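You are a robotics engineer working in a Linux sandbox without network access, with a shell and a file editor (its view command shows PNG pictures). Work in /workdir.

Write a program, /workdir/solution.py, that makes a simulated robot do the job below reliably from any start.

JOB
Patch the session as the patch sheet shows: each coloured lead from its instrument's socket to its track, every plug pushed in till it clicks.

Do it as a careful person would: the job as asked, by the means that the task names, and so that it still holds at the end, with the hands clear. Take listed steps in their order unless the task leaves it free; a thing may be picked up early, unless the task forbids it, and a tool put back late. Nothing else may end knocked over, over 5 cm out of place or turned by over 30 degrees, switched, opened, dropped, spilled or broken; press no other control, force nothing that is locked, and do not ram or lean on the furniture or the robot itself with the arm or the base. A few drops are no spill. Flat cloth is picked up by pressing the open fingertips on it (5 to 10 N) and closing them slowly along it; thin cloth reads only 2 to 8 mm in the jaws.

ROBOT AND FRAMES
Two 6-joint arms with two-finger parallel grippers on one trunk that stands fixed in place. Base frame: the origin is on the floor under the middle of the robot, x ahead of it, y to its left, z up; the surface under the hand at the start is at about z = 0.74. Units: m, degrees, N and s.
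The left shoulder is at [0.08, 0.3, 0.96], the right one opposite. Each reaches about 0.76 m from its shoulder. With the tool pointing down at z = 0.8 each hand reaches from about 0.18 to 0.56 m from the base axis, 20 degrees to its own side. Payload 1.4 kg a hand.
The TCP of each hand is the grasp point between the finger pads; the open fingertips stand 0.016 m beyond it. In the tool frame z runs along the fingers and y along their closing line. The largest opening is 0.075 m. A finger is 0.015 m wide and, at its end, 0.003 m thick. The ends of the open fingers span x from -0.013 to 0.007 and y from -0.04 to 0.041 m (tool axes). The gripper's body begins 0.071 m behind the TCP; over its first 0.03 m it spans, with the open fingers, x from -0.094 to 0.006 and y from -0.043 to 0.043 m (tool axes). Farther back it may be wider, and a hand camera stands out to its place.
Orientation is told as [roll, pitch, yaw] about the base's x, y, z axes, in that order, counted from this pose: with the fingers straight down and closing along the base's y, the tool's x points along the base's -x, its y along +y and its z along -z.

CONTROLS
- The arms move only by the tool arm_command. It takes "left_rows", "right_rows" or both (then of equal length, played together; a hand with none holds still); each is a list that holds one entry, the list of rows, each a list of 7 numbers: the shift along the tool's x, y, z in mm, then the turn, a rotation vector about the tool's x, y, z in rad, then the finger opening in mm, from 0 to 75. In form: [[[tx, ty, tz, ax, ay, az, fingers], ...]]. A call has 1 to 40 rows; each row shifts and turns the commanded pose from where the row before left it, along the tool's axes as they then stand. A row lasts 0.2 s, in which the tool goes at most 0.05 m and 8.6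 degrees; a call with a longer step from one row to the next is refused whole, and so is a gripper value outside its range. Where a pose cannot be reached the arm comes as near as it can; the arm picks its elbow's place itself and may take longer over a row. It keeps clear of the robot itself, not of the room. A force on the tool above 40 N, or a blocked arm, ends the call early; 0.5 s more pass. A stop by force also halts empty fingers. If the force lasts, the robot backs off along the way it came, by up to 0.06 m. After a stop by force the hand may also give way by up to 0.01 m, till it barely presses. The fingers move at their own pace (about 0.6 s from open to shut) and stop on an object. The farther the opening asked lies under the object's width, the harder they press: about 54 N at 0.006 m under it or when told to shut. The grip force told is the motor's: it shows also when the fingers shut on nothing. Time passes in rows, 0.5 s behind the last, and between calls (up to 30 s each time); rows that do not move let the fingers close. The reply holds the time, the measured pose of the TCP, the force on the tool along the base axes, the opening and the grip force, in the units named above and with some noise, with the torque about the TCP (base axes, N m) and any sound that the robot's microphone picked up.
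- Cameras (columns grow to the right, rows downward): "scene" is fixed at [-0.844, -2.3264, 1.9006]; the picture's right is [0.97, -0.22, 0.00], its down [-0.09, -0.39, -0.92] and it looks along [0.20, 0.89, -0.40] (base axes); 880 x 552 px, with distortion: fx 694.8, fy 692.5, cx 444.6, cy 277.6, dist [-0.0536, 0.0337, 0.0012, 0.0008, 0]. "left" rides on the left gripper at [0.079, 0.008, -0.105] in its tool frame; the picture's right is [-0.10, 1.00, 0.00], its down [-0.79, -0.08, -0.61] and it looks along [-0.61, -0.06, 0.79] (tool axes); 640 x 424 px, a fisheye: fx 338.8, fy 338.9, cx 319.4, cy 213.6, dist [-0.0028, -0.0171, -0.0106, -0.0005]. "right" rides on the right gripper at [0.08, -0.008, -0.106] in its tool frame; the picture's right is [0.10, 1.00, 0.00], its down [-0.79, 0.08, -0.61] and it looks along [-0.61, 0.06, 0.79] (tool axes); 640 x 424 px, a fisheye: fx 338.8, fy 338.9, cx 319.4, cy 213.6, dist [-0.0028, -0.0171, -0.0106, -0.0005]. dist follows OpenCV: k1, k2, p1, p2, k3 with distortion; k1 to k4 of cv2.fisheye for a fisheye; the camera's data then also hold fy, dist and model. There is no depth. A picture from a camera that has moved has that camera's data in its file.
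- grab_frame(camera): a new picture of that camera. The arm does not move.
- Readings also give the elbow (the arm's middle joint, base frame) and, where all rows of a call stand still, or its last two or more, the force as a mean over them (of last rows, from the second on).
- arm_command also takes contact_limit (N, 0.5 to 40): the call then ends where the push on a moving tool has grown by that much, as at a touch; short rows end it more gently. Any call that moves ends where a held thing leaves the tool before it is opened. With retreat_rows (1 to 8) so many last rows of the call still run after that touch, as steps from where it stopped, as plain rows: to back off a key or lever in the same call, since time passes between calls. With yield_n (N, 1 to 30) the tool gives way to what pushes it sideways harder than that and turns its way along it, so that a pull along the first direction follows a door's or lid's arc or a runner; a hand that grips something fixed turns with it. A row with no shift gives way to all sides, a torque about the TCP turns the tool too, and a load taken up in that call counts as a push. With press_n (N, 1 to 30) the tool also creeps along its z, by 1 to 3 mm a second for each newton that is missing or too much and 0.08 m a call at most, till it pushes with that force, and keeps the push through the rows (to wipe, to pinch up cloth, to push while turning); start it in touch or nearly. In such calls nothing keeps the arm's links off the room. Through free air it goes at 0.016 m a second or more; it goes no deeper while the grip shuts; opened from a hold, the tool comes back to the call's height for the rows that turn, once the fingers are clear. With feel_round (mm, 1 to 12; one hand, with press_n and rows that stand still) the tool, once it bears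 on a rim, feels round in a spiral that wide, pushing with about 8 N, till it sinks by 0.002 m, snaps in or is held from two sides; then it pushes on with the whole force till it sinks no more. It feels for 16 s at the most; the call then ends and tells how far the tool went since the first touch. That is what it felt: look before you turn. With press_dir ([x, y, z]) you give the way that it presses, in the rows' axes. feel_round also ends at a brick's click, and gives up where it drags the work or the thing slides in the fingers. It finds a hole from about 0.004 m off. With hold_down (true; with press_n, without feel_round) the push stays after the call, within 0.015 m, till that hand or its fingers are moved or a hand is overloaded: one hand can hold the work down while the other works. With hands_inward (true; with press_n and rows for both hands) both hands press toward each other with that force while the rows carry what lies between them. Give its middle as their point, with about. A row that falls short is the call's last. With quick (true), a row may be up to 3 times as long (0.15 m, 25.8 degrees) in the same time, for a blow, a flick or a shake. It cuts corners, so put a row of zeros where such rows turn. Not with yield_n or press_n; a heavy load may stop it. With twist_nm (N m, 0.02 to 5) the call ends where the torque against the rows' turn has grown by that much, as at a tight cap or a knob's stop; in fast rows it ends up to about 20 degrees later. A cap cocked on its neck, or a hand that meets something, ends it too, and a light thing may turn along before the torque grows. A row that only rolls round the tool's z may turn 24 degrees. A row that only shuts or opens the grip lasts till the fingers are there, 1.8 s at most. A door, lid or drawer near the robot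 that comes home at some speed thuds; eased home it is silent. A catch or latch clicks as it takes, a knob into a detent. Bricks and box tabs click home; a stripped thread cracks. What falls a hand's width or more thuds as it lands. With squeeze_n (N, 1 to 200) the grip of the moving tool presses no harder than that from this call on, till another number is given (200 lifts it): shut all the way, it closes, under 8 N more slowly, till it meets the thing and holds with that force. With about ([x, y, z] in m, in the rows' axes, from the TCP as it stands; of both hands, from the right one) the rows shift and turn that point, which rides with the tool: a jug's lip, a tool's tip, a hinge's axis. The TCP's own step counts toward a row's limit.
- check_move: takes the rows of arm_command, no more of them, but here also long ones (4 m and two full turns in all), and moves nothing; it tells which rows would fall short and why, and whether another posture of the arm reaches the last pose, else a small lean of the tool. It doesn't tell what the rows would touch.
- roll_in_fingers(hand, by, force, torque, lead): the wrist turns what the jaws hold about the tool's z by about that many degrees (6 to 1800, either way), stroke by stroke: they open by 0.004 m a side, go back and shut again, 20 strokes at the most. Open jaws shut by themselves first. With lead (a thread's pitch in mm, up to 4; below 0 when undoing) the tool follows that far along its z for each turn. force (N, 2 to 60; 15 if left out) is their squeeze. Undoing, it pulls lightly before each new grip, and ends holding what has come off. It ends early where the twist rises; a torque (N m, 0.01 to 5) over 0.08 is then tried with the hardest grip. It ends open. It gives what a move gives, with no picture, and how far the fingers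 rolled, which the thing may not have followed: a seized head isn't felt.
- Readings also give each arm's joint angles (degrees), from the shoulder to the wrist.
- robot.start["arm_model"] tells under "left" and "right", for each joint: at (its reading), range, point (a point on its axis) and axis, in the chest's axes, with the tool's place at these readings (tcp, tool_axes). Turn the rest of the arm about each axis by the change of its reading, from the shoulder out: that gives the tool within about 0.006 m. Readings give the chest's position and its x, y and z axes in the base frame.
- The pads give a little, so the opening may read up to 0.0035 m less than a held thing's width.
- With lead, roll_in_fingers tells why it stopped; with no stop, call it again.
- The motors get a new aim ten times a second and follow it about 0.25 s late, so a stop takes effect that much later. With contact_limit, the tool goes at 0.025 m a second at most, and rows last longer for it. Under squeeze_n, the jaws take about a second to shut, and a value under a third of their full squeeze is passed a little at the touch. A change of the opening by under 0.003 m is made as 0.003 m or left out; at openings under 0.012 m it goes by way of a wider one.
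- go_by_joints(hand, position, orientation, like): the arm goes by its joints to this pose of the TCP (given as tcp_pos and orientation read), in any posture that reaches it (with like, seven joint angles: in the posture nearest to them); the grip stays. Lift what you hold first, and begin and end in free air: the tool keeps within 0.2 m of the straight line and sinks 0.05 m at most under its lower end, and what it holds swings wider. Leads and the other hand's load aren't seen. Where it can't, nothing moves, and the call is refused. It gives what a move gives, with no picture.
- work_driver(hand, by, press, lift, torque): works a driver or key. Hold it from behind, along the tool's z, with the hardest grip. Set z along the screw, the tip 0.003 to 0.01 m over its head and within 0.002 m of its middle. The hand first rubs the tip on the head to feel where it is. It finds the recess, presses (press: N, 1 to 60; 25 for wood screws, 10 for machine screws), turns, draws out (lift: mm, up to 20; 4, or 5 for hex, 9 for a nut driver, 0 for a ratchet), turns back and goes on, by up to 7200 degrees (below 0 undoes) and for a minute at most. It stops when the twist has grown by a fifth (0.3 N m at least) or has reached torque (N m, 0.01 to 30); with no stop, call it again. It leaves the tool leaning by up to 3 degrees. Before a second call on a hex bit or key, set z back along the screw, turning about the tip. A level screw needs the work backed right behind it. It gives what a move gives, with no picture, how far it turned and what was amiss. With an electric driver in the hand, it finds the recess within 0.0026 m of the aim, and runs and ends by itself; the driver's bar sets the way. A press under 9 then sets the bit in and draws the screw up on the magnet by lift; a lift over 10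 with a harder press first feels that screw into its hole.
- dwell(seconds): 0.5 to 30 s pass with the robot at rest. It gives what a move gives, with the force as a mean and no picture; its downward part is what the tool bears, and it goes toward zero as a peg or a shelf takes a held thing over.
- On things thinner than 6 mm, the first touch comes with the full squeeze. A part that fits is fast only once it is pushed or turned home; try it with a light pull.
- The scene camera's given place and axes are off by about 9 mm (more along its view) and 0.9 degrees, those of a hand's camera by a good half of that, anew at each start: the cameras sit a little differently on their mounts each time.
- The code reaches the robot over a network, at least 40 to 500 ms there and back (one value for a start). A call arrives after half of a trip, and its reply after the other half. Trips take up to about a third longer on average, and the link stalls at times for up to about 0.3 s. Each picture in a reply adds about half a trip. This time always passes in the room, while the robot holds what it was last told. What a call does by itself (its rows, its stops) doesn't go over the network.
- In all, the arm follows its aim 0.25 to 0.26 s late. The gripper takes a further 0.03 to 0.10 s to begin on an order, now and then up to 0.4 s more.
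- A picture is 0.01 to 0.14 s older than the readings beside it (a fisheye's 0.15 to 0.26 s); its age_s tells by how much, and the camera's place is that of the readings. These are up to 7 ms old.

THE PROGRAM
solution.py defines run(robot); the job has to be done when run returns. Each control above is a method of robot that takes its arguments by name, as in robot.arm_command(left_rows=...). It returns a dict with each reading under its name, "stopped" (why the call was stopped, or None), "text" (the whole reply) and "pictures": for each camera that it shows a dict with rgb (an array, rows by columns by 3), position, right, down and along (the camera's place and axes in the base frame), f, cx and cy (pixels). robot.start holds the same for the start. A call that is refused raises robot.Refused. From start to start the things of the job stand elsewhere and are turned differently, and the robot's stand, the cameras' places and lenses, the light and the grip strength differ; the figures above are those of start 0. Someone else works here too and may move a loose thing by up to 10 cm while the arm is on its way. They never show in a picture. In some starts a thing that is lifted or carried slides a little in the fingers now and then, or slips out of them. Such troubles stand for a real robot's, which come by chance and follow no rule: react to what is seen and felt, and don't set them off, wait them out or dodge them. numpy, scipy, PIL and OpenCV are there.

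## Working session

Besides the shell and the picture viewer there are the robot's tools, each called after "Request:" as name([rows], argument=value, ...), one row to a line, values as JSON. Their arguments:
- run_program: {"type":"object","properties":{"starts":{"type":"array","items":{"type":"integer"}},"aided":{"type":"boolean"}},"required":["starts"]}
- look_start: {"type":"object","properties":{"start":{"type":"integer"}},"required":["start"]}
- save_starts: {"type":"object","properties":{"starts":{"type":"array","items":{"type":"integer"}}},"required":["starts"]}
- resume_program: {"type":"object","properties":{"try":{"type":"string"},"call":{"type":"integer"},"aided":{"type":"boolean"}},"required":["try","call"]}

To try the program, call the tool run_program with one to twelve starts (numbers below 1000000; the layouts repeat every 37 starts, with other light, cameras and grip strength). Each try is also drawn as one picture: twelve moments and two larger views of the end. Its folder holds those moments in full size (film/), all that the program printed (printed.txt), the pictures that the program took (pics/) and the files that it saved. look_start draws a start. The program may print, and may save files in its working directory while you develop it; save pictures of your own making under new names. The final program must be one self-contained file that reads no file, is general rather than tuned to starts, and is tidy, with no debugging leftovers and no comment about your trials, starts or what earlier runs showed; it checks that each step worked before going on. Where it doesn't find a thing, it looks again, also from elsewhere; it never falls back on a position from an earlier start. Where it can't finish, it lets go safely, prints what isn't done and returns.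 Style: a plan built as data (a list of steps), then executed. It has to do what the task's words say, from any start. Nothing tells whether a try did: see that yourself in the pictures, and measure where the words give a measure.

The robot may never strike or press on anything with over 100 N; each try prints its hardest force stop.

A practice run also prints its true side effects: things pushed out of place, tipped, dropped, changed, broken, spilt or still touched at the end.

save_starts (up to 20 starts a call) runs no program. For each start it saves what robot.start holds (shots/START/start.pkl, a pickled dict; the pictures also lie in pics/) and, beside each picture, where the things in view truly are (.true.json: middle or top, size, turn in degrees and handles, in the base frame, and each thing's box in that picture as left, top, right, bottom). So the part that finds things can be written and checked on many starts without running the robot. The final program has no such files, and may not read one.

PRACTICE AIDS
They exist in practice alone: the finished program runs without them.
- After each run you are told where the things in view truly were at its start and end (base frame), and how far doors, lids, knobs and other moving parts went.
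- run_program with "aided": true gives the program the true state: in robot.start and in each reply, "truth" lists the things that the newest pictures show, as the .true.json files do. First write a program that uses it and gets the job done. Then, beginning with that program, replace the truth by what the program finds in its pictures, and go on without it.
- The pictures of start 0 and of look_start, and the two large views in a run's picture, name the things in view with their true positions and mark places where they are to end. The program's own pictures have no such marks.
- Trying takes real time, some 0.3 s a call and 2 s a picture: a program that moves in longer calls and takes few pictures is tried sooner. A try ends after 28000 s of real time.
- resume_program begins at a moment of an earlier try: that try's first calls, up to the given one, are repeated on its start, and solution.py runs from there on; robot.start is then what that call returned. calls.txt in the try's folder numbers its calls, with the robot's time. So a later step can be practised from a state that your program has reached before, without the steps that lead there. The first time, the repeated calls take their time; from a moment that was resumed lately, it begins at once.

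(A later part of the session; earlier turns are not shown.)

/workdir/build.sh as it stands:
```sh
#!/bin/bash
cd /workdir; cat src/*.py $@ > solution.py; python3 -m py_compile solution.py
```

Request:
run_program(starts=[2])

```text
start 2: the program crashed; ended at 217 s after 92 calls; force stops 0; side effects: pb bay is still touched; pb green b is still touched; picture: runs/019_start2/film.png
truly, at the start (base frame, m): red jack lead middle [0.364, 0.114, 0.751]; red jack plug middle [0.467, 0.126, 0.755], turned -95.0 degrees; red jack plug middle [0.463, 0.083, 0.755], turned -95.0 degrees; orange jack lead middle [0.398, -0.495, 0.751]; orange jack plug middle [0.5, -0.473, 0.755], turned -90.0 degrees; orange jack plug middle [0.5, -0.517, 0.755], turned -90.0 degrees; yellow jack lead middle [0.338, -0.04, 0.751]; yellow jack plug middle [0.44, -0.018, 0.755], turned -90.0 degrees; yellow jack plug middle [0.44, -0.062, 0.755], turned -90.0 degrees; green jack lead middle [0.338, -0.28, 0.751]; green jack plug middle [0.44, -0.258, 0.755], turned -90.0 degrees; green jack plug middle [0.44, -0.302, 0.755], turned -90.0 degrees; blue jack lead middle [0.372, 0.205, 0.751]; blue jack plug middle [0.475, 0.218, 0.755], turned -95.0 degrees; blue jack plug middle [0.471, 0.174, 0.755], turned -95.0 degrees; purple jack lead middle [0.398, -0.59, 0.751]
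truly, at the end (base frame, m): red jack lead middle [0.364, 0.114, 0.751]; red jack plug middle [0.467, 0.126, 0.755], turned -95.0 degrees; red jack plug middle [0.463, 0.083, 0.755], turned -95.0 degrees; orange jack lead middle [0.398, -0.495, 0.751]; orange jack plug middle [0.5, -0.473, 0.755], turned -90.0 degrees; orange jack plug middle [0.5, -0.517, 0.755], turned -90.0 degrees; yellow jack lead middle [0.338, -0.04, 0.751]; yellow jack plug middle [0.44, -0.018, 0.755], turned -90.0 degrees; yellow jack plug middle [0.44, -0.062, 0.755], turned -90.0 degrees; green jack lead middle [0.382, -0.3, 0.762]; green jack plug middle [0.456, -0.242, 0.755], turned -74.0 degrees; green jack plug middle [0.496, -0.298, 0.782], turned -90.0 degrees; blue jack lead middle [0.372, 0.205, 0.751]; blue jack plug middle [0.475, 0.218, 0.755], turned -95.0 degrees; blue jack plug middle [0.471, 0.174, 0.755], turned -95.0 degrees; purple jack lead middle [0.398, -0.59, 0.751]
Traceback (most recent call last):
  File "solution.py", line 1536, in run
    if patcher.do(step):
       ~~~~~~~~~~^^^^^^
  File "solution.py", line 1207, in do
    if self.finish(step) if troubled and self.sticks(step) else self.fetch(step):
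                                                                ~~~~~~~~~~^^^^^^
  File "solution.py", line 1294, in fetch
    return self.insert(step, way, self.FRONT)
           ~~~~~~~~~~~^^^^^^^^^^^^^^^^^^^^^^^
  File "solution.py", line 1433, in insert
    push.drive()
    ~~~~~~~~~~^^
  File "solution.py", line 1148, in drive
    gain = self.stroke(force, 0.004 if easy else 0.0015, 1.0 + 0.5 * idle)
  File "solution.py", line 1121, in stroke
    print("   F%2d p%4.1f" % (force, self.pitch), (tip[:3, 3] * 1000).round(1), np.degrees(turn_vector(tip[:3, :3])).round(1), hand.load[:3].round(), "SNAP" * self.clicked)  # dbg
                                                                                                                                                      ~~~~~~~^~~~~~~~~~~~~~
TypeError: can't multiply sequence by non-int of type 'numpy.bool'
```

```bash
cd /workdir && sed -i 's/"SNAP" \* self.clicked)/"SNAP" * bool(self.clicked))/' src/60_push.py && ./build.sh dev.py && cat runs/019_start2/log.txt
```

```text
[21] right [1.8 2.6 2.  3.2 1.5 2.2 2.2 1.3 3.5 2.4] [ 0.1 -0.  -0.4  1.  -0.3  0.1  1.8 -0.2 -0.1 -0.9 -0.3 -0.6  0.6 -0.5  0.9] 6
[38] left [1.5 1.4 3.7 3.5 1.3 3.1 2.9 3.6] [-0.   0.1 -0.6  1.1  0.6 -0.1  0.2  0.6 -0.1 -0.4 -1.1  0.1 -0.2  0.3 -0.1] 5
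[59] overview {'red': [(-49, 294, -4), (-45, 337, -5)], 'orange': [(-13, -307, 0), (-15, -264, 0)], 'yellow': [(-74, 192, 1), (-74, 147, 0)], 'green': [(-75, -94, -1), (-76, -50, 1)], 'blue': [(-40, 384, -6), (-36, 428, -5)], 'purple': [(-11, -403, 0), (-12, -359, 0)], 'white': [(-73, -193, 0), (-73, -149, 0)]}
[59] plan [('green', 13), ('green', 4), ('blue', 11), ('blue', 5), ('yellow', 10), ('yellow', 3), ('red', 9), ('red', 0), ('orange', 8), ('orange', 1), ('white', 14), ('white', 7), ('purple', 15), ('purple', 6)]
[61]   found green 1 [(-72, -93, 1), (-72, -49, 0)]
[61] green plug into track 6 right 40 0 opening 34 lane None (-72, -93, 1)
[63]   examine 0.76 [-1.1 -0.3] free 0.7 [ 0.4 -0.  -0.8] [ 0.  -2.5]
[64]     settle right [-0.1  0.7 -0.2] [ 0.1 -0.1 -0. ]
[67]   picked 0.0134 [ 0.6 -0.6 -0.1]
[69]   bay True [-0.3  1.   0.2] [-0.2  0.   0.1] 30
[69]   holder left 0.02 50 0
[72]   hold 6 [ 1.7 -0.9  0.9] [-1.6  2.3  6.6]
[73]   hold 21.0 [ 1.4 -1.  -1.4] [-0.6  1.2 22.7]
[74]   bay True [ 0.1  0.6 -0.1] [-0.2  0.1  0.1] 30
[75]     settle right [-1.4  0.3 -1. ] [-0.   0.2 -0.1]
[76]    F 2 p 0.0 [ 0.7 -0.3  0.7] [-0.  -0.3 -0.3] [-2.  0. -0.] 
[77]    F 2 p 0.0 [ 5.3 -0.1  0.5] [-0.1 -0.4 -0.3] [-1.  0. -0.] 
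[78]    F 2 p 0.0 [ 9.2 -0.   0.3] [-0.2 -0.  -0.1] [-3. -0.  3.] 
[79]    F 4 p 0.0 [12.7 -0.5 -0.2] [-0.2 -0.2 -0.3] [-5.  1. -0.] 
[80]    F 4 p 0.1 [16.  -1.2 -0. ] [-0.2  0.1 -0.2] [-5. -0.  2.] 
[81]    F 4 p 0.1 [16.4 -0.5 -0.4] [-0.1  0.1 -0. ] [-6. -0.  3.] 
[82]    F 7 p 0.1 [17.8 -0.8 -0.1] [-0.  -0.1  0. ] [-6.  0.  1.] 
[83]    F 7 p 0.1 [17.1 -2.2 -1.2] [-0.   0.1 -0.3] [-10.  -0.   1.] 
[84]    F10 p 0.1 [17.9 -1.8 -0.5] [-0.1 -0.  -0.2] [-10.  -1.   0.] 
[85]    F12 p 0.1 [18.2 -2.3 -0.7] [ 0.1  0.1 -0.2] [-14.   0.   1.] 
[86]    F14 p 0.0 [18.8 -2.9 -0.8] [ 0.1  0.  -0.2] [-14.  -0.  -2.] 
[87]    F16 p 0.0 [19.5 -2.6 -0.6] [ 0.3 -0.1  0. ] [-15.   0.  -0.] 
[88]    F18 p 0.1 [20.9 -2.3 -0.1] [ 0.3  0.  -0. ] [-14.  -0.  -1.] 
[89]    F20 p 0.1 [23.  -2.7 -0. ] [ 0.  -0.1 -0.1] [-16.   0.  -3.] 
[90]    F20 p 0.1 [25.1 -2.2 -0.3] [ 0.1  0.1 -0.1] [-16.   1.  -4.] 
[91]    F20 p 0.1 [26.8 -2.1 -0.4] [ 0.2 -0.   0. ] [-18.  -0.  -3.] 
[92] END calls 92 pics 31 bay (0, 1, 0) seated 0
```

Request:
run_program(starts=[2])

```text
start 2: the program ran to its end; ended at 2355 s after 864 calls; force stops 1, the hardest at 40 N; side effects: none; picture: runs/020_start2/film.png
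truly, at the start (base frame, m): red jack lead middle [0.364, 0.114, 0.751]; red jack plug middle [0.467, 0.126, 0.755], turned -95.0 degrees; red jack plug middle [0.463, 0.083, 0.755], turned -95.0 degrees; orange jack lead middle [0.398, -0.495, 0.751]; orange jack plug middle [0.5, -0.473, 0.755], turned -90.0 degrees; orange jack plug middle [0.5, -0.517, 0.755], turned -90.0 degrees; yellow jack lead middle [0.338, -0.04, 0.751]; yellow jack plug middle [0.44, -0.018, 0.755], turned -90.0 degrees; yellow jack plug middle [0.44, -0.062, 0.755], turned -90.0 degrees; green jack lead middle [0.338, -0.28, 0.751]; green jack plug middle [0.44, -0.258, 0.755], turned -90.0 degrees; green jack plug middle [0.44, -0.302, 0.755], turned -90.0 degrees; blue jack lead middle [0.372, 0.205, 0.751]; blue jack plug middle [0.475, 0.218, 0.755], turned -95.0 degrees; blue jack plug middle [0.471, 0.174, 0.755], turned -95.0 degrees; purple jack lead middle [0.398, -0.59, 0.751]
truly, at the end (base frame, m): red jack lead middle [0.407, -0.058, 0.784]; red jack plug middle [0.504, -0.023, 0.824], turned -90.0 degrees; red jack plug middle [0.505, -0.098, 0.782], turned -90.0 degrees; orange jack lead middle [0.407, -0.06, 0.793]; orange jack plug middle [0.504, -0.073, 0.824], turned -91.0 degrees; orange jack plug middle [0.505, -0.048, 0.782], turned -90.0 degrees; yellow jack lead middle [0.406, -0.161, 0.793]; yellow jack plug middle [0.503, -0.173, 0.824], turned -91.0 degrees; yellow jack plug middle [0.505, -0.148, 0.782], turned -90.0 degrees; green jack lead middle [0.403, -0.261, 0.793]; green jack plug middle [0.504, -0.223, 0.824], turned -90.0 degrees; green jack plug middle [0.502, -0.298, 0.782], turned -90.0 degrees; blue jack lead middle [0.41, -0.238, 0.794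]; blue jack plug middle [0.503, -0.273, 0.824], turned -91.0 degrees; blue jack plug middle [0.503, -0.198, 0.782], turned -90.0 degrees; purple jack lead middle [0.409, -0.353, 0.796]
```

View /workdir/runs/020_start2/film.png

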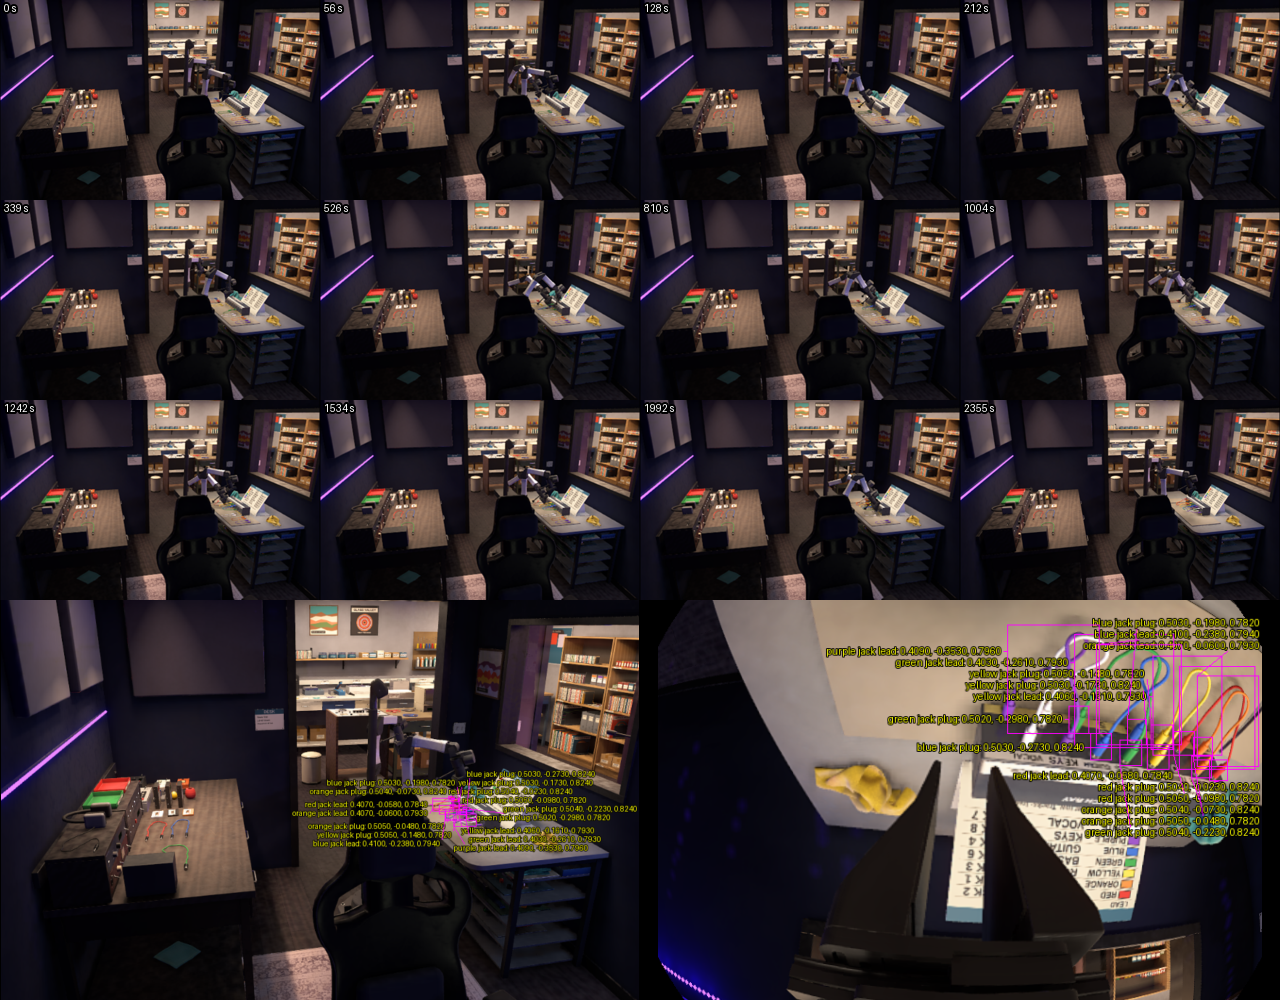

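```bash
cd /workdir && wc -l runs/020_start2/log.txt && grep -v "   F\|settle\|hold " runs/020_start2/log.txt | cut -c1-220; grep SNAP runs/020_start2/log.txt
```

```text
501 runs/020_start2/log.txt
[21] right [1.9 2.9 1.2 2.5 2.  2.4 1.9 0.9 3.  2.5] [ 0.1 -0.  -0.3  0.9 -0.3  0.1  1.9 -0.2 -0.  -0.8 -0.2 -0.7  0.6 -0.5  0.8] 6
[38] left [1.4 2.3 2.7 3.7 2.4 4.  2.8 3.3] [-0.   0.1 -0.9  1.1  0.6 -0.1  0.3  0.6 -0.2 -0.4 -1.4  0.3 -0.2  0.3 -0.1] 5
[59] overview {'red': [(-49, 293, -5), (-45, 337, -5)], 'orange': [(-14, -307, 1), (-15, -264, 0)], 'yellow': [(-74, 191, 4), (-74, 147, -1)], 'green': [(-76, -94, 1), (-76, -50, -3)], 'blue': [(-40, 384, -6), (-36, 428,
[59] plan [('green', 13), ('green', 4), ('blue', 11), ('blue', 5), ('yellow', 10), ('yellow', 3), ('red', 9), ('red', 0), ('orange', 8), ('orange', 1), ('white', 14), ('white', 7), ('purple', 15), ('purple', 6)]
[61]   found green 1 [(-72, -49, 0), (-72, -93, 0)]
[61] green plug into track 6 right 40 0 opening 34 lane None (-72, -93, 0)
[63]   examine 0.74 [-0.9 -0. ] free 0.69 [ 0.4  0.1 -0.9] [-0.6 -2.4]
[67]   picked 0.0134 [-0.5 -0.6  1. ]
[69]   bay True [-0.4  0.6  0.2] [-0.1  0.   0.1] 29
[69]   holder left 0.02 50 0
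[74]   bay True [-0.1  0.4 -0.1] [-0.1  0.1  0.1] 29
[98] green plug into track 6: the plug did not click
[103]   depth_in green 13 True 0.73 23.5
[105]   bay True [ 0.2  0.4 -0.5] [-0.2  0.   0.1] 27
[109]   bay True [0.  1.  0.2] [-0.2  0.   0.1] 26
[109]   holder left 0.02 50 0
[114]   bay True [-0.1  0.9  0.1] [-0.1  0.   0.1] 26
[134]   found green 1 [(-56, -34, 16)]
[134] green plug into instrument socket 5 right 40 0 opening 34 lane None (-56, -34, 16)
[136]   examine 0.68 [-1.8 -1.1] free 0.63 [ 1.1 -0.1 -1.7] [16.8 -2.1]
[141]   picked 0.0134 [ 0.8 -0.4 -0.4]
[143]   bay True [1.  0.2 0.1] [-0.   0.1 -0. ] 33
[143]   holder left 0.08 50 0
[148]   bay True [ 1.4 -0.  -0.1] [-0.   0.1 -0. ] 33
[172]   found blue 1 [(-42, 388, -5), (-38, 431, -5)]
[172] blue plug into track 4 left 40 -20 opening 34 lane 0.05749999999999998 (-42, 388, -5)
[174]   examine 0.76 [-3.8 -1.6] free 0.5 [-0.8 -1.7 -1.5] [-4.9 -2.5]
[179]   picked 0.013 [ 0.4 -1.3 -1. ]
[183]   bay True [ 0.1 -0.9 -0.1] [0.  0.2 0.2] 28
[183]   holder right -0.02 50 40
[188]   bay True [ 0.6 -0.8 -0.2] [0.  0.2 0.2] 28
[210]   found blue 1 [(-57, 38, -8)]
[210] blue plug into instrument socket 6 right 40 0 opening 34 lane None (-57, 38, -8)
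[212]   examine 0.79 [-2.1 -0. ] free 0.72 [ 0.4 -0.1 -1.3] [-7.3 -3.7]
[217]   picked 0.013 [ 1.   0.2 -0.2]
[219]   bay True [ 2.7 -1.4 -0.3] [-0.1  0.  -0.2] 29
[219]   holder left 0.04 50 0
[224]   bay True [ 3.  -1.4 -0.6] [-0.1  0.1 -0.2] 29
[270] blue plug into instrument socket 6: the plug does not find its socket
[275]   depth_in blue 5 True 0.02 26.4
[277]   found blue 1 [(-47, 61, 2)]
[277] blue plug into instrument socket 6 right 40 0 opening 34 lane None (-47, 61, 2)
[279]   examine 0.77 [-2.4  1. ] free 0.65 [-0.8  0.8 -0.7] [ 2.4 -1.3]
[284]     !! stopped in row 1 (right hand): the force on the tool passed its limit at 40 N (the readings are from after the stop); the commanded pose is now the measured one
[284]   picked 0.0132 [ 1.3  0.2 -0.2]
[286]   bay True [ 2.1  0.1 -0.4] [-0.1  0.  -0.1] 30
[286]   holder left 0.04 50 0
[291]   bay True [ 2.5 -0.1 -0.6] [-0.1  0.  -0.1] 29
[314]   found yellow 1 [(-70, 149, 1), (-69, 192, -1)]
[314] yellow plug into track 3 right 40 0 opening 34 lane None (-70, 149, 1)
[316]   examine 0.71 [-4.  -0.7] free 0.63 [ 0.6 -0.4 -2.1] [ 0.2 -3.9]
[320]   picked 0.0132 [ 1.9 -1.6 -0.9]
[322]   bay True [2.8 0.8 0.6] [ 0.   0.  -0.2] 18
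[322]   holder left 0.14 50 20
[327]   bay True [3.1 0.6 0.3] [ 0.   0.1 -0.2] 18
[350]   found yellow 1 [(-66, 187, 39)]
[350] yellow plug into instrument socket 4 right 40 0 opening 34 lane None (-66, 187, 39)
[352]   examine 0.64 [ 0.2 -1.6] free 0.6 [ 1.3 -0.5 -0.9] [38.6 -4. ]
[356]   picked 0.0132 [ 1.7 -2.  -0.6]
[358]   bay True [ 4.3 -0.9  0.2] [ 0.  -0.  -0.4] 28
[358]   holder left 0.12 50 20
[363]   bay True [ 4.6 -0.8 -0.2] [ 0.   0.  -0.4] 28
[384]   found red 1 [(-50, 294, -5), (-46, 338, -5)]
[384] red plug into track 2 left 40 0 opening 34 lane None (-50, 294, -5)
[386]   examine 0.79 [-3.7 -0. ] free 0.72 [ 0.8 -0.5 -2.4] [-4.3 -2.5]
[391]   picked 0.0128 [ 0.9 -0.4 -1. ]
[393]   bay True [ 2.8 -1.9 -0.2] [ 0.1  0.2 -0.2] 14
[393]   holder right 0.02 50 0
[394]     !! right hand out of reach, approached as far as the arm can: row 18 (row 18: the arm would meet the other arm; short by 0.013 m and 0.0 degrees)
[400] red plug into track 2: the right arm stopped: out of reach
[405]   depth_in red 9 True 0.15 -3.4
[407]   found red 1 [(-47, 110, -30), (-50, 310, 51)]
[407] red plug into track 2 left 40 0 opening 34 lane None (-47, 110, -30)
[410]   examine 0.86 [-2.8  0.5] free 0.7 [-0.4 -0.9 -1.5] [-30.4  -3.6]
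[414]   picked 0.0134 [ 0.7 -1.1  0.1]
[416]   bay True [ 3.1 -1.7  0.2] [ 0.1  0.1 -0.2] 14
[416]   holder right 0.02 50 0
[417]     !! right hand out of reach, approached as far as the arm can: row 18 (row 18: the arm would meet the other arm; short by 0.009 m and 0.0 degrees)
[423] red plug into track 2: the right arm stopped: out of reach
[428]   depth_in red 9 True 0.16 -3.7
[430]   found red 1 [(-51, 113, -32), (-50, 310, 51)]
[430] red plug into track 2 left 40 0 opening 34 lane None (-51, 113, -32)
[433]   examine 0.82 [-3.8  1.3] free 0.66 [-0.8 -0.7 -1.6] [-30.5  -3.6]
[438]   picked 0.0134 [ 1.9  0.7 -0.9]
[440]   bay True [ 2.5 -1.8  0.1] [ 0.1  0.1 -0.2] 14
[440]   holder right 0.02 50 0
[441]     !! right hand out of reach, approached as far as the arm can: row 18 (row 18: the arm would meet the other arm; short by 0.014 m and 0.0 degrees)
[447] red plug into track 2: the right arm stopped: out of reach
[452]   depth_in red 9 True 0.14 -6.6
[454]   found red 1 [(-51, 109, -32), (-50, 309, 51)]
[454] red plug into track 2 left 40 0 opening 34 lane None (-51, 109, -32)
[457]   examine 0.82 [-3.5  0.3] free 0.6 [-1.5 -0.8 -1.2] [-31.6  -3.3]
[461]   picked 0.0134 [ 1.3 -0.2 -0.5]
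[463]   bay True [ 3.  -1.8 -0.2] [ 0.1  0.1 -0.2] 15
[463]   holder right 0.02 50 0
[464]     !! right hand out of reach, approached as far as the arm can: row 18 (row 18: the arm would meet the other arm; short by 0.014 m and 0.0 degrees)
[470] red plug into track 2: the right arm stopped: out of reach
[475]   depth_in red 9 True 0.15 -2.6
[477]   found red 1 [(-50, 110, -32), (-51, 308, 51)]
[477] red plug into track 2 left 40 0 opening 34 lane None (-50, 110, -32)
[480]   examine 0.8 [-1.2  1.1] free 0.74 [ 0.3 -0.1 -1. ] [-32.4  -3.5]
[484]   picked 0.0134 [ 1.6  0.8 -1.1]
[486]   bay True [ 2.4 -2.   0.1] [ 0.1  0.2 -0.2] 14
[486]   holder right 0.02 50 0
[487]     !! right hand out of reach, approached as far as the arm can: row 18 (row 18: the arm would meet the other arm; short by 0.014 m and 0.0 degrees)
[493] red plug into track 2: the right arm stopped: out of reach
[498]   depth_in red 9 True 0.05 10.4
[500]   found red 1 [(-52, 109, -31), (-51, 309, 51)]
[500] red plug into track 2 left 40 0 opening 34 lane None (-52, 109, -31)
[503]   examine 0.83 [-2.6  0.3] free 0.67 [-0.4 -1.  -1.1] [-31.1  -3.2]
[507]   picked 0.0134 [ 1.1 -0.4 -0.7]
[509]   bay True [ 2.7 -2.1 -0.1] [ 0.1  0.2 -0.2] 14
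[509]   holder right 0.02 50 0
[510]     !! right hand out of reach, approached as far as the arm can: row 18 (row 18: the arm would meet the other arm; short by 0.014 m and 0.0 degrees)
[516] red plug into track 2: the right arm stopped: out of reach
[521]   depth_in red 9 True 0.15 -3.0
[523]   found red 1 [(-50, 112, -32), (-50, 309, 51)]
[523] red plug into track 2 left 40 0 opening 34 lane None (-50, 112, -32)
[526]   examine 0.8 [-2.7  0.3] free 0.63 [-1.  -0.5 -0.8] [-30.7  -3.4]
[530]   picked 0.0134 [ 2.   0.3 -1.3]
[532]   bay True [ 2.7 -1.7 -0. ] [ 0.1  0.2 -0.2] 14
[532]   holder right 0.02 50 0
[533]     !! right hand out of reach, approached as far as the arm can: row 18 (row 18: the arm would meet the other arm; short by 0.009 m and 0.0 degrees)
[539] red plug into track 2: the right arm stopped: out of reach
[544]   depth_in red 9 True 0.16 -3.5
[546]   found red 1 [(-51, 112, -31), (-50, 308, 51)]
[546] red plug into track 2 left 40 0 opening 34 lane None (-51, 112, -31)
[549]   examine 0.81 [-2.9  0.2] free 0.64 [-0.5 -1.1 -1.4] [-31.  -3.]
[553]   picked 0.0134 [1.  0.2 0.1]
[555]   bay True [ 2.6 -1.8  0.1] [ 0.1  0.2 -0.2] 14
[555]   holder right 0.02 50 0
[556]     !! right hand out of reach, approached as far as the arm can: row 18 (row 18: the arm would meet the other arm; short by 0.011 m and 0.0 degrees)
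[562] red plug into track 2: the right arm stopped: out of reach
[567]   depth_in red 9 True 0.16 -4.1
[569]   found red 1 [(-51, 112, -31), (-50, 308, 51)]
[569] red plug into track 2 left 40 0 opening 34 lane None (-51, 112, -31)
[572]   examine 0.83 [-6.1  2.4] free 0.61 [ 0.6 -1.9 -3.6] [-30.8  -3.8]
[576]   picked 0.0132 [3.9 1.  1.2]
[578]   bay True [ 2.7 -1.6 -0.1] [ 0.1  0.2 -0.2] 15
[578]   holder right 0.02 50 20
[583]   bay True [ 3.2 -1.5 -0.4] [ 0.1  0.2 -0.2] 16
[609]   found red 1 [(-55, 302, 56)]
[609] red plug into instrument socket 1 left 40 0 opening 34 lane None (-55, 302, 56)
[611]   examine 0.72 [-2.8 -2. ] free 0.59 [-0.4  0.3 -0.9] [56.7 -0.5]
[615]   picked 0.0132 [ 0.2 -2.1 -0.7]
[617]   bay True [ 4.4 -1.  -0.8] [ 0.2  0.2 -0.3] 16
[617]   holder right 0.1 50 20
[622]   bay True [ 4.9 -0.9 -1.1] [ 0.2  0.2 -0.2] 15
[647]   found orange 1 [(-10, -263, -1), (-11, -307, 1)]
[647] orange plug into track 1 right 40 12 opening 34 lane 0.2175 (-11, -307, 1)
[649]   examine 0.83 [-3.1 -1.5] free 0.78 [ 1.4 -0.7 -2.7] [ 0.3 -2. ]
[654]   picked 0.013 [ 0.6  1.2 -0.4]
[658]   bay True [ 5.5  0.9 -0. ] [ 0.1  0.3 -0.6] 8
[658]   holder left 0.18 75 40
[663]   bay True [ 5.8  0.8 -0.2] [ 0.2  0.3 -0.6] 8
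[685]   found orange 1 [(-64, 217, 3)]
[685] orange plug into instrument socket 2 left 40 0 opening 34 lane None (-64, 217, 3)
[688]   examine 0.82 [-1.6 -1. ] free 0.74 [ 0.2 -0.8 -0.9] [ 3.8 -3.4]
[693]   picked 0.013 [ 2.7  1.  -0.5]
[695]   bay True [ 6.2 -0.5 -0.7] [ 0.2 -0.  -0.3] 17
[695]   holder right 0.06 50 40
[700]   bay True [ 6.8 -0.8 -0.9] [ 0.2 -0.  -0.4] 15
[718]   found white 1 [(-69, -150, -3), (-69, -193, 1)]
[718] white plug into track 7 right 40 0 opening 34 lane None (-69, -150, -3)
[720]   examine 0.82 [0.6 1.2] free 0.67 [-0.   0.8  0.6] [-0.4  1.5]
[724]   picked 0.0132 [ 1.2  1.1 -0.7]
[726]   bay True [ 6.2  0.2 -0.3] [-0.2  0.2 -0.3] 14
[726]   holder left 0.02 50 0
[731]   bay True [ 6.4 -0.2 -0.5] [-0.2  0.3 -0.4] 12
[752]   found white 1 [(-59, -203, -24)]
[752] white plug into instrument socket 8 right 40 0 opening 34 lane None (-59, -203, -24)
[754]   examine 0.74 [-0.8  1.4] free 0.67 [ 0.8  0.2 -0.6] [-21.6   2.4]
[758]   picked 0.0134 [ 1.2  2.5 -1.3]
[760]   bay True [ 6.5 -0.1 -0.5] [-0.2  0.2 -0.2] 15
[760]   holder left 0.02 50 0
[765]   bay True [ 6.6 -0.4 -1. ] [-0.2  0.3 -0.3] 16
[782]   found purple 1 [(-10, -361, -1), (-11, -405, 0)]
[782] purple plug into track 8 right 40 12 opening 34 lane None (-10, -361, -1)
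[784]   examine 0.92 [-3.4  1.7] free 0.68 [ 0.9  1.4 -2.4] [-0.3 -2.8]
[788]   picked 0.0132 [ 1.1  1.8 -1.8]
[790]   bay True [ 6.5 -0.4 -0.7] [-0.3  0.2 -0.3] 11
[790]   holder left 0.02 50 0
[795]   bay True [ 6.8 -0.9 -0.7] [-0.3  0.2 -0.3] 10
[817]   found purple 1 [(-48, -360, -48)]
[817] purple plug into instrument socket 7 right 40 0 opening 34 lane None (-48, -360, -48)
[819]   examine 0.8 [-1.   2.1] free 0.76 [ 0.6  0.3 -1.3] [-48.4  -6.1]
[823]   picked 0.0132 [ 5.2 -1.1 -2.8]
[829]   found purple 1 [(-50, -236, -11)]
[829] purple plug into instrument socket 7 right 40 0 opening 34 lane None (-50, -236, -11)
[831]   examine 0.93 [-2.9 -0.1] free 0.76 [ 0.6 -0.4 -1.9] [-11.   -3.7]
[835]   picked 0.0128 [ 2.7 -0.1 -1.6]
[837]   bay True [ 8.2 -1.4 -0.9] [-0.2  0.1 -0.4] 12
[837]   holder left 0.02 50 0
[842]   bay True [ 8.6 -1.4 -1.1] [-0.2  0.  -0.4] 12
[863] END calls 863 pics 136 bay (9, -1, 0) seated 14
[126]    F23 p 0.1 [29.9 -2.3  0. ] [-0.3 -0.1 -0.2] [-17.  -0.  -5.] SNAP
[163]    F14 p-0.0 [29.  -3.7 -0.7] [-0.3  0.3 -0.3] [-11.  -1.  -3.] SNAP
[201]    F16 p-0.6 [30.4  7.2 -0.1] [-20.2  -0.3   0. ] [-17.   2.  -0.] SNAP
[306]    F20 p-0.1 [27.7 -3.8 -1.2] [ 0.2  0.  -0.2] [-17.   1.  -5.] SNAP
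[342]    F18 p-0.4 [28.3 -5.  -0.1] [ 0.4 -0.2 -0.2] [-13.   2.  -6.] SNAP
[375]    F12 p-0.1 [28.7 -3.3 -1.4] [ 0.2  0.3 -0.1] [-10.   1.  -5.] SNAP
[601]    F18 p-0.4 [34.2  6.4 -3. ] [-1.1 -0.1  0.3] [-16.   0.  -4.] SNAP
[638]    F18 p 0.1 [29.5  5.8  0.1] [-0.7  0.1  0.2] [-16.   1.  -3.] SNAP
[677]    F16 p 0.1 [28.3 -6.3 -0.1] [12.5  0.2  0.1] [-10.   2.  -5.] SNAP
[709]    F10 p 0.2 [30.8  3.7  0.8] [-0.7 -0.1  0.4] [-7. -2. -1.] SNAP
[744]    F14 p 0.0 [30.3  0.2  0. ] [-0.1  0.   0.3] [-9. -0. -4.] SNAP
[774]    F 7 p 0.1 [28.8  0.  -0.4] [0.2 0.1 0.2] [-9.  0.  0.] SNAP
[809]    F16 p-0.4 [27.3  0.3  0.5] [11.8 -0.2  0. ] [-14.  -0.  -0.] SNAP
[857]    F12 p 0.0 [20.8  0.9  0.8] [-0.9  0.  -0.1] [-10.  -1.  -9.] SNAP
```

```bash
cd /workdir && ls -la --time-style=full-iso runs/019_start2/ runs/020_start2/ | head -40; ls -la --time-style=full-iso runs/020_start2/pics | awk 'NR%30==4{print $7,$9}'; head -30 runs/020_start2/calls.txt; tail -5 runs/020_start2/calls.txt; cat runs/020_start2/printed.txt | head; ls -d --time-style=full-iso -l runs/01[0-9]*
```

```text
runs/019_start2/:
total 1644
drwxr-xr-x  4 agent agent    4096 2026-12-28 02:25:51.565194796 +0000 .
drwxr-xr-x 32 agent agent    4096 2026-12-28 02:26:27.553196314 +0000 ..
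-rw-r--r--  1 agent agent    2021 1970-01-01 00:00:00.000000000 +0000 calls.txt
drwxr-xr-x  2 agent agent    4096 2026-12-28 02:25:51.553194795 +0000 film
-rw-r--r--  1 agent agent 1306405 1970-01-01 00:00:00.000000000 +0000 film.png
-rw-r--r--  1 agent agent    2509 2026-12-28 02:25:05.121192837 +0000 log.txt
-rw-r--r--  1 agent agent  268988 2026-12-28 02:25:05.129013897 +0000 out.pkl
drwxr-xr-x  2 agent agent    4096 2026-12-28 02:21:43.470651189 +0000 pics
-rw-r--r--  1 agent agent    1333 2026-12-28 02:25:05.129192837 +0000 printed.txt
-rw-r--r--  1 agent agent   76590 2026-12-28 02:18:41.606486250 +0000 solution.py

runs/020_start2/:
total 1884
drwxr-xr-x  4 agent agent    4096 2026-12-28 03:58:26.013429073 +0000 .
drwxr-xr-x 32 agent agent    4096 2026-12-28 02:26:27.553196314 +0000 ..
-rw-r--r--  1 agent agent   20928 1970-01-01 00:00:00.000000000 +0000 calls.txt
drwxr-xr-x  2 agent agent    4096 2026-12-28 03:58:25.945429070 +0000 film
-rw-r--r--  1 agent agent 1366106 1970-01-01 00:00:00.000000000 +0000 film.png
-rw-r--r--  1 agent agent   31748 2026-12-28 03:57:25.653426527 +0000 log.txt
-rw-r--r--  1 agent agent  394106 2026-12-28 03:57:25.657937219 +0000 out.pkl
drwxr-xr-x  2 agent agent   12288 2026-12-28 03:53:46.894416967 +0000 pics
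-rw-r--r--  1 agent agent       0 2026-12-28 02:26:27.852677435 +0000 printed.txt
-rw-r--r--  1 agent agent   76596 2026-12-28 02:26:27.560137996 +0000 solution.py
00:00:00.000000000 000_left.json
00:00:00.000000000 035_left.json
00:00:00.000000000 078_right.json
00:00:00.000000000 223_left.json
00:00:00.000000000 378_right.json
00:00:00.000000000 486_right.json
00:00:00.000000000 559_right.json
00:00:00.000000000 630_right.json
00:00:00.000000000 766_left.json
00:00:00.000000000 898_right.json
1 3.2 s arm_command
2 8.3 s arm_command
3 8.5 s grab_frame
4 11.2 s arm_command
5 11.4 s grab_frame
6 14.4 s arm_command
7 14.6 s grab_frame
8 16.8 s arm_command
9 17.0 s grab_frame
10 19.1 s arm_command
11 19.2 s grab_frame
12 22.3 s arm_command
13 22.5 s grab_frame
14 25.2 s arm_command
15 25.4 s grab_frame
16 27.7 s arm_command
17 27.9 s grab_frame
18 30.8 s arm_command
19 30.9 s grab_frame
20 34.5 s arm_command
21 34.6 s grab_frame
22 38.6 s arm_command
23 43.9 s arm_command
24 44.1 s grab_frame
25 47.4 s arm_command
26 47.5 s grab_frame
27 49.7 s arm_command
28 49.8 s grab_frame
29 53.1 s arm_command
30 53.3 s grab_frame
860 2340.7 s arm_command
861 2346.6 s arm_command
862 2348.0 s arm_command
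863 2350.1 s arm_command
864 2354.6 s arm_command
drwxr-xr-x 4 agent agent 4096 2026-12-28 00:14:30.440862383 +0000 runs/010_start12
drwxr-xr-x 4 agent agent 4096 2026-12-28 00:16:16.684866864 +0000 runs/011_start12
drwxr-xr-x 4 agent agent 4096 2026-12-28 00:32:25.084907710 +0000 runs/012_start3
drwxr-xr-x 4 agent agent 4096 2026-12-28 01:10:28.829004034 +0000 runs/013_start2
drwxr-xr-x 4 agent agent 4096 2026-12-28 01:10:43.301004645 +0000 runs/013_start3
drwxr-xr-x 4 agent agent 4096 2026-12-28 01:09:49.993002396 +0000 runs/013_start5
drwxr-xr-x 4 agent agent 4096 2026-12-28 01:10:39.733004494 +0000 runs/013_start6
drwxr-xr-x 4 agent agent 4096 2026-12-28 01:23:25.685036801 +0000 runs/014_start2
drwxr-xr-x 4 agent agent 4096 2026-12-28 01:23:46.357037673 +0000 runs/014_start3
drwxr-xr-x 4 agent agent 4096 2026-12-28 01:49:12.077102025 +0000 runs/015_start2
drwxr-xr-x 4 agent agent 4096 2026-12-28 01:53:26.857112771 +0000 runs/016_start3
drwxr-xr-x 4 agent agent 4096 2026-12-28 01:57:26.273122869 +0000 runs/017_start3
drwxr-xr-x 4 agent agent 4096 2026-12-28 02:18:09.685175314 +0000 runs/018_start2
drwxr-xr-x 4 agent agent 4096 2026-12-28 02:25:51.565194796 +0000 runs/019_start2
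```

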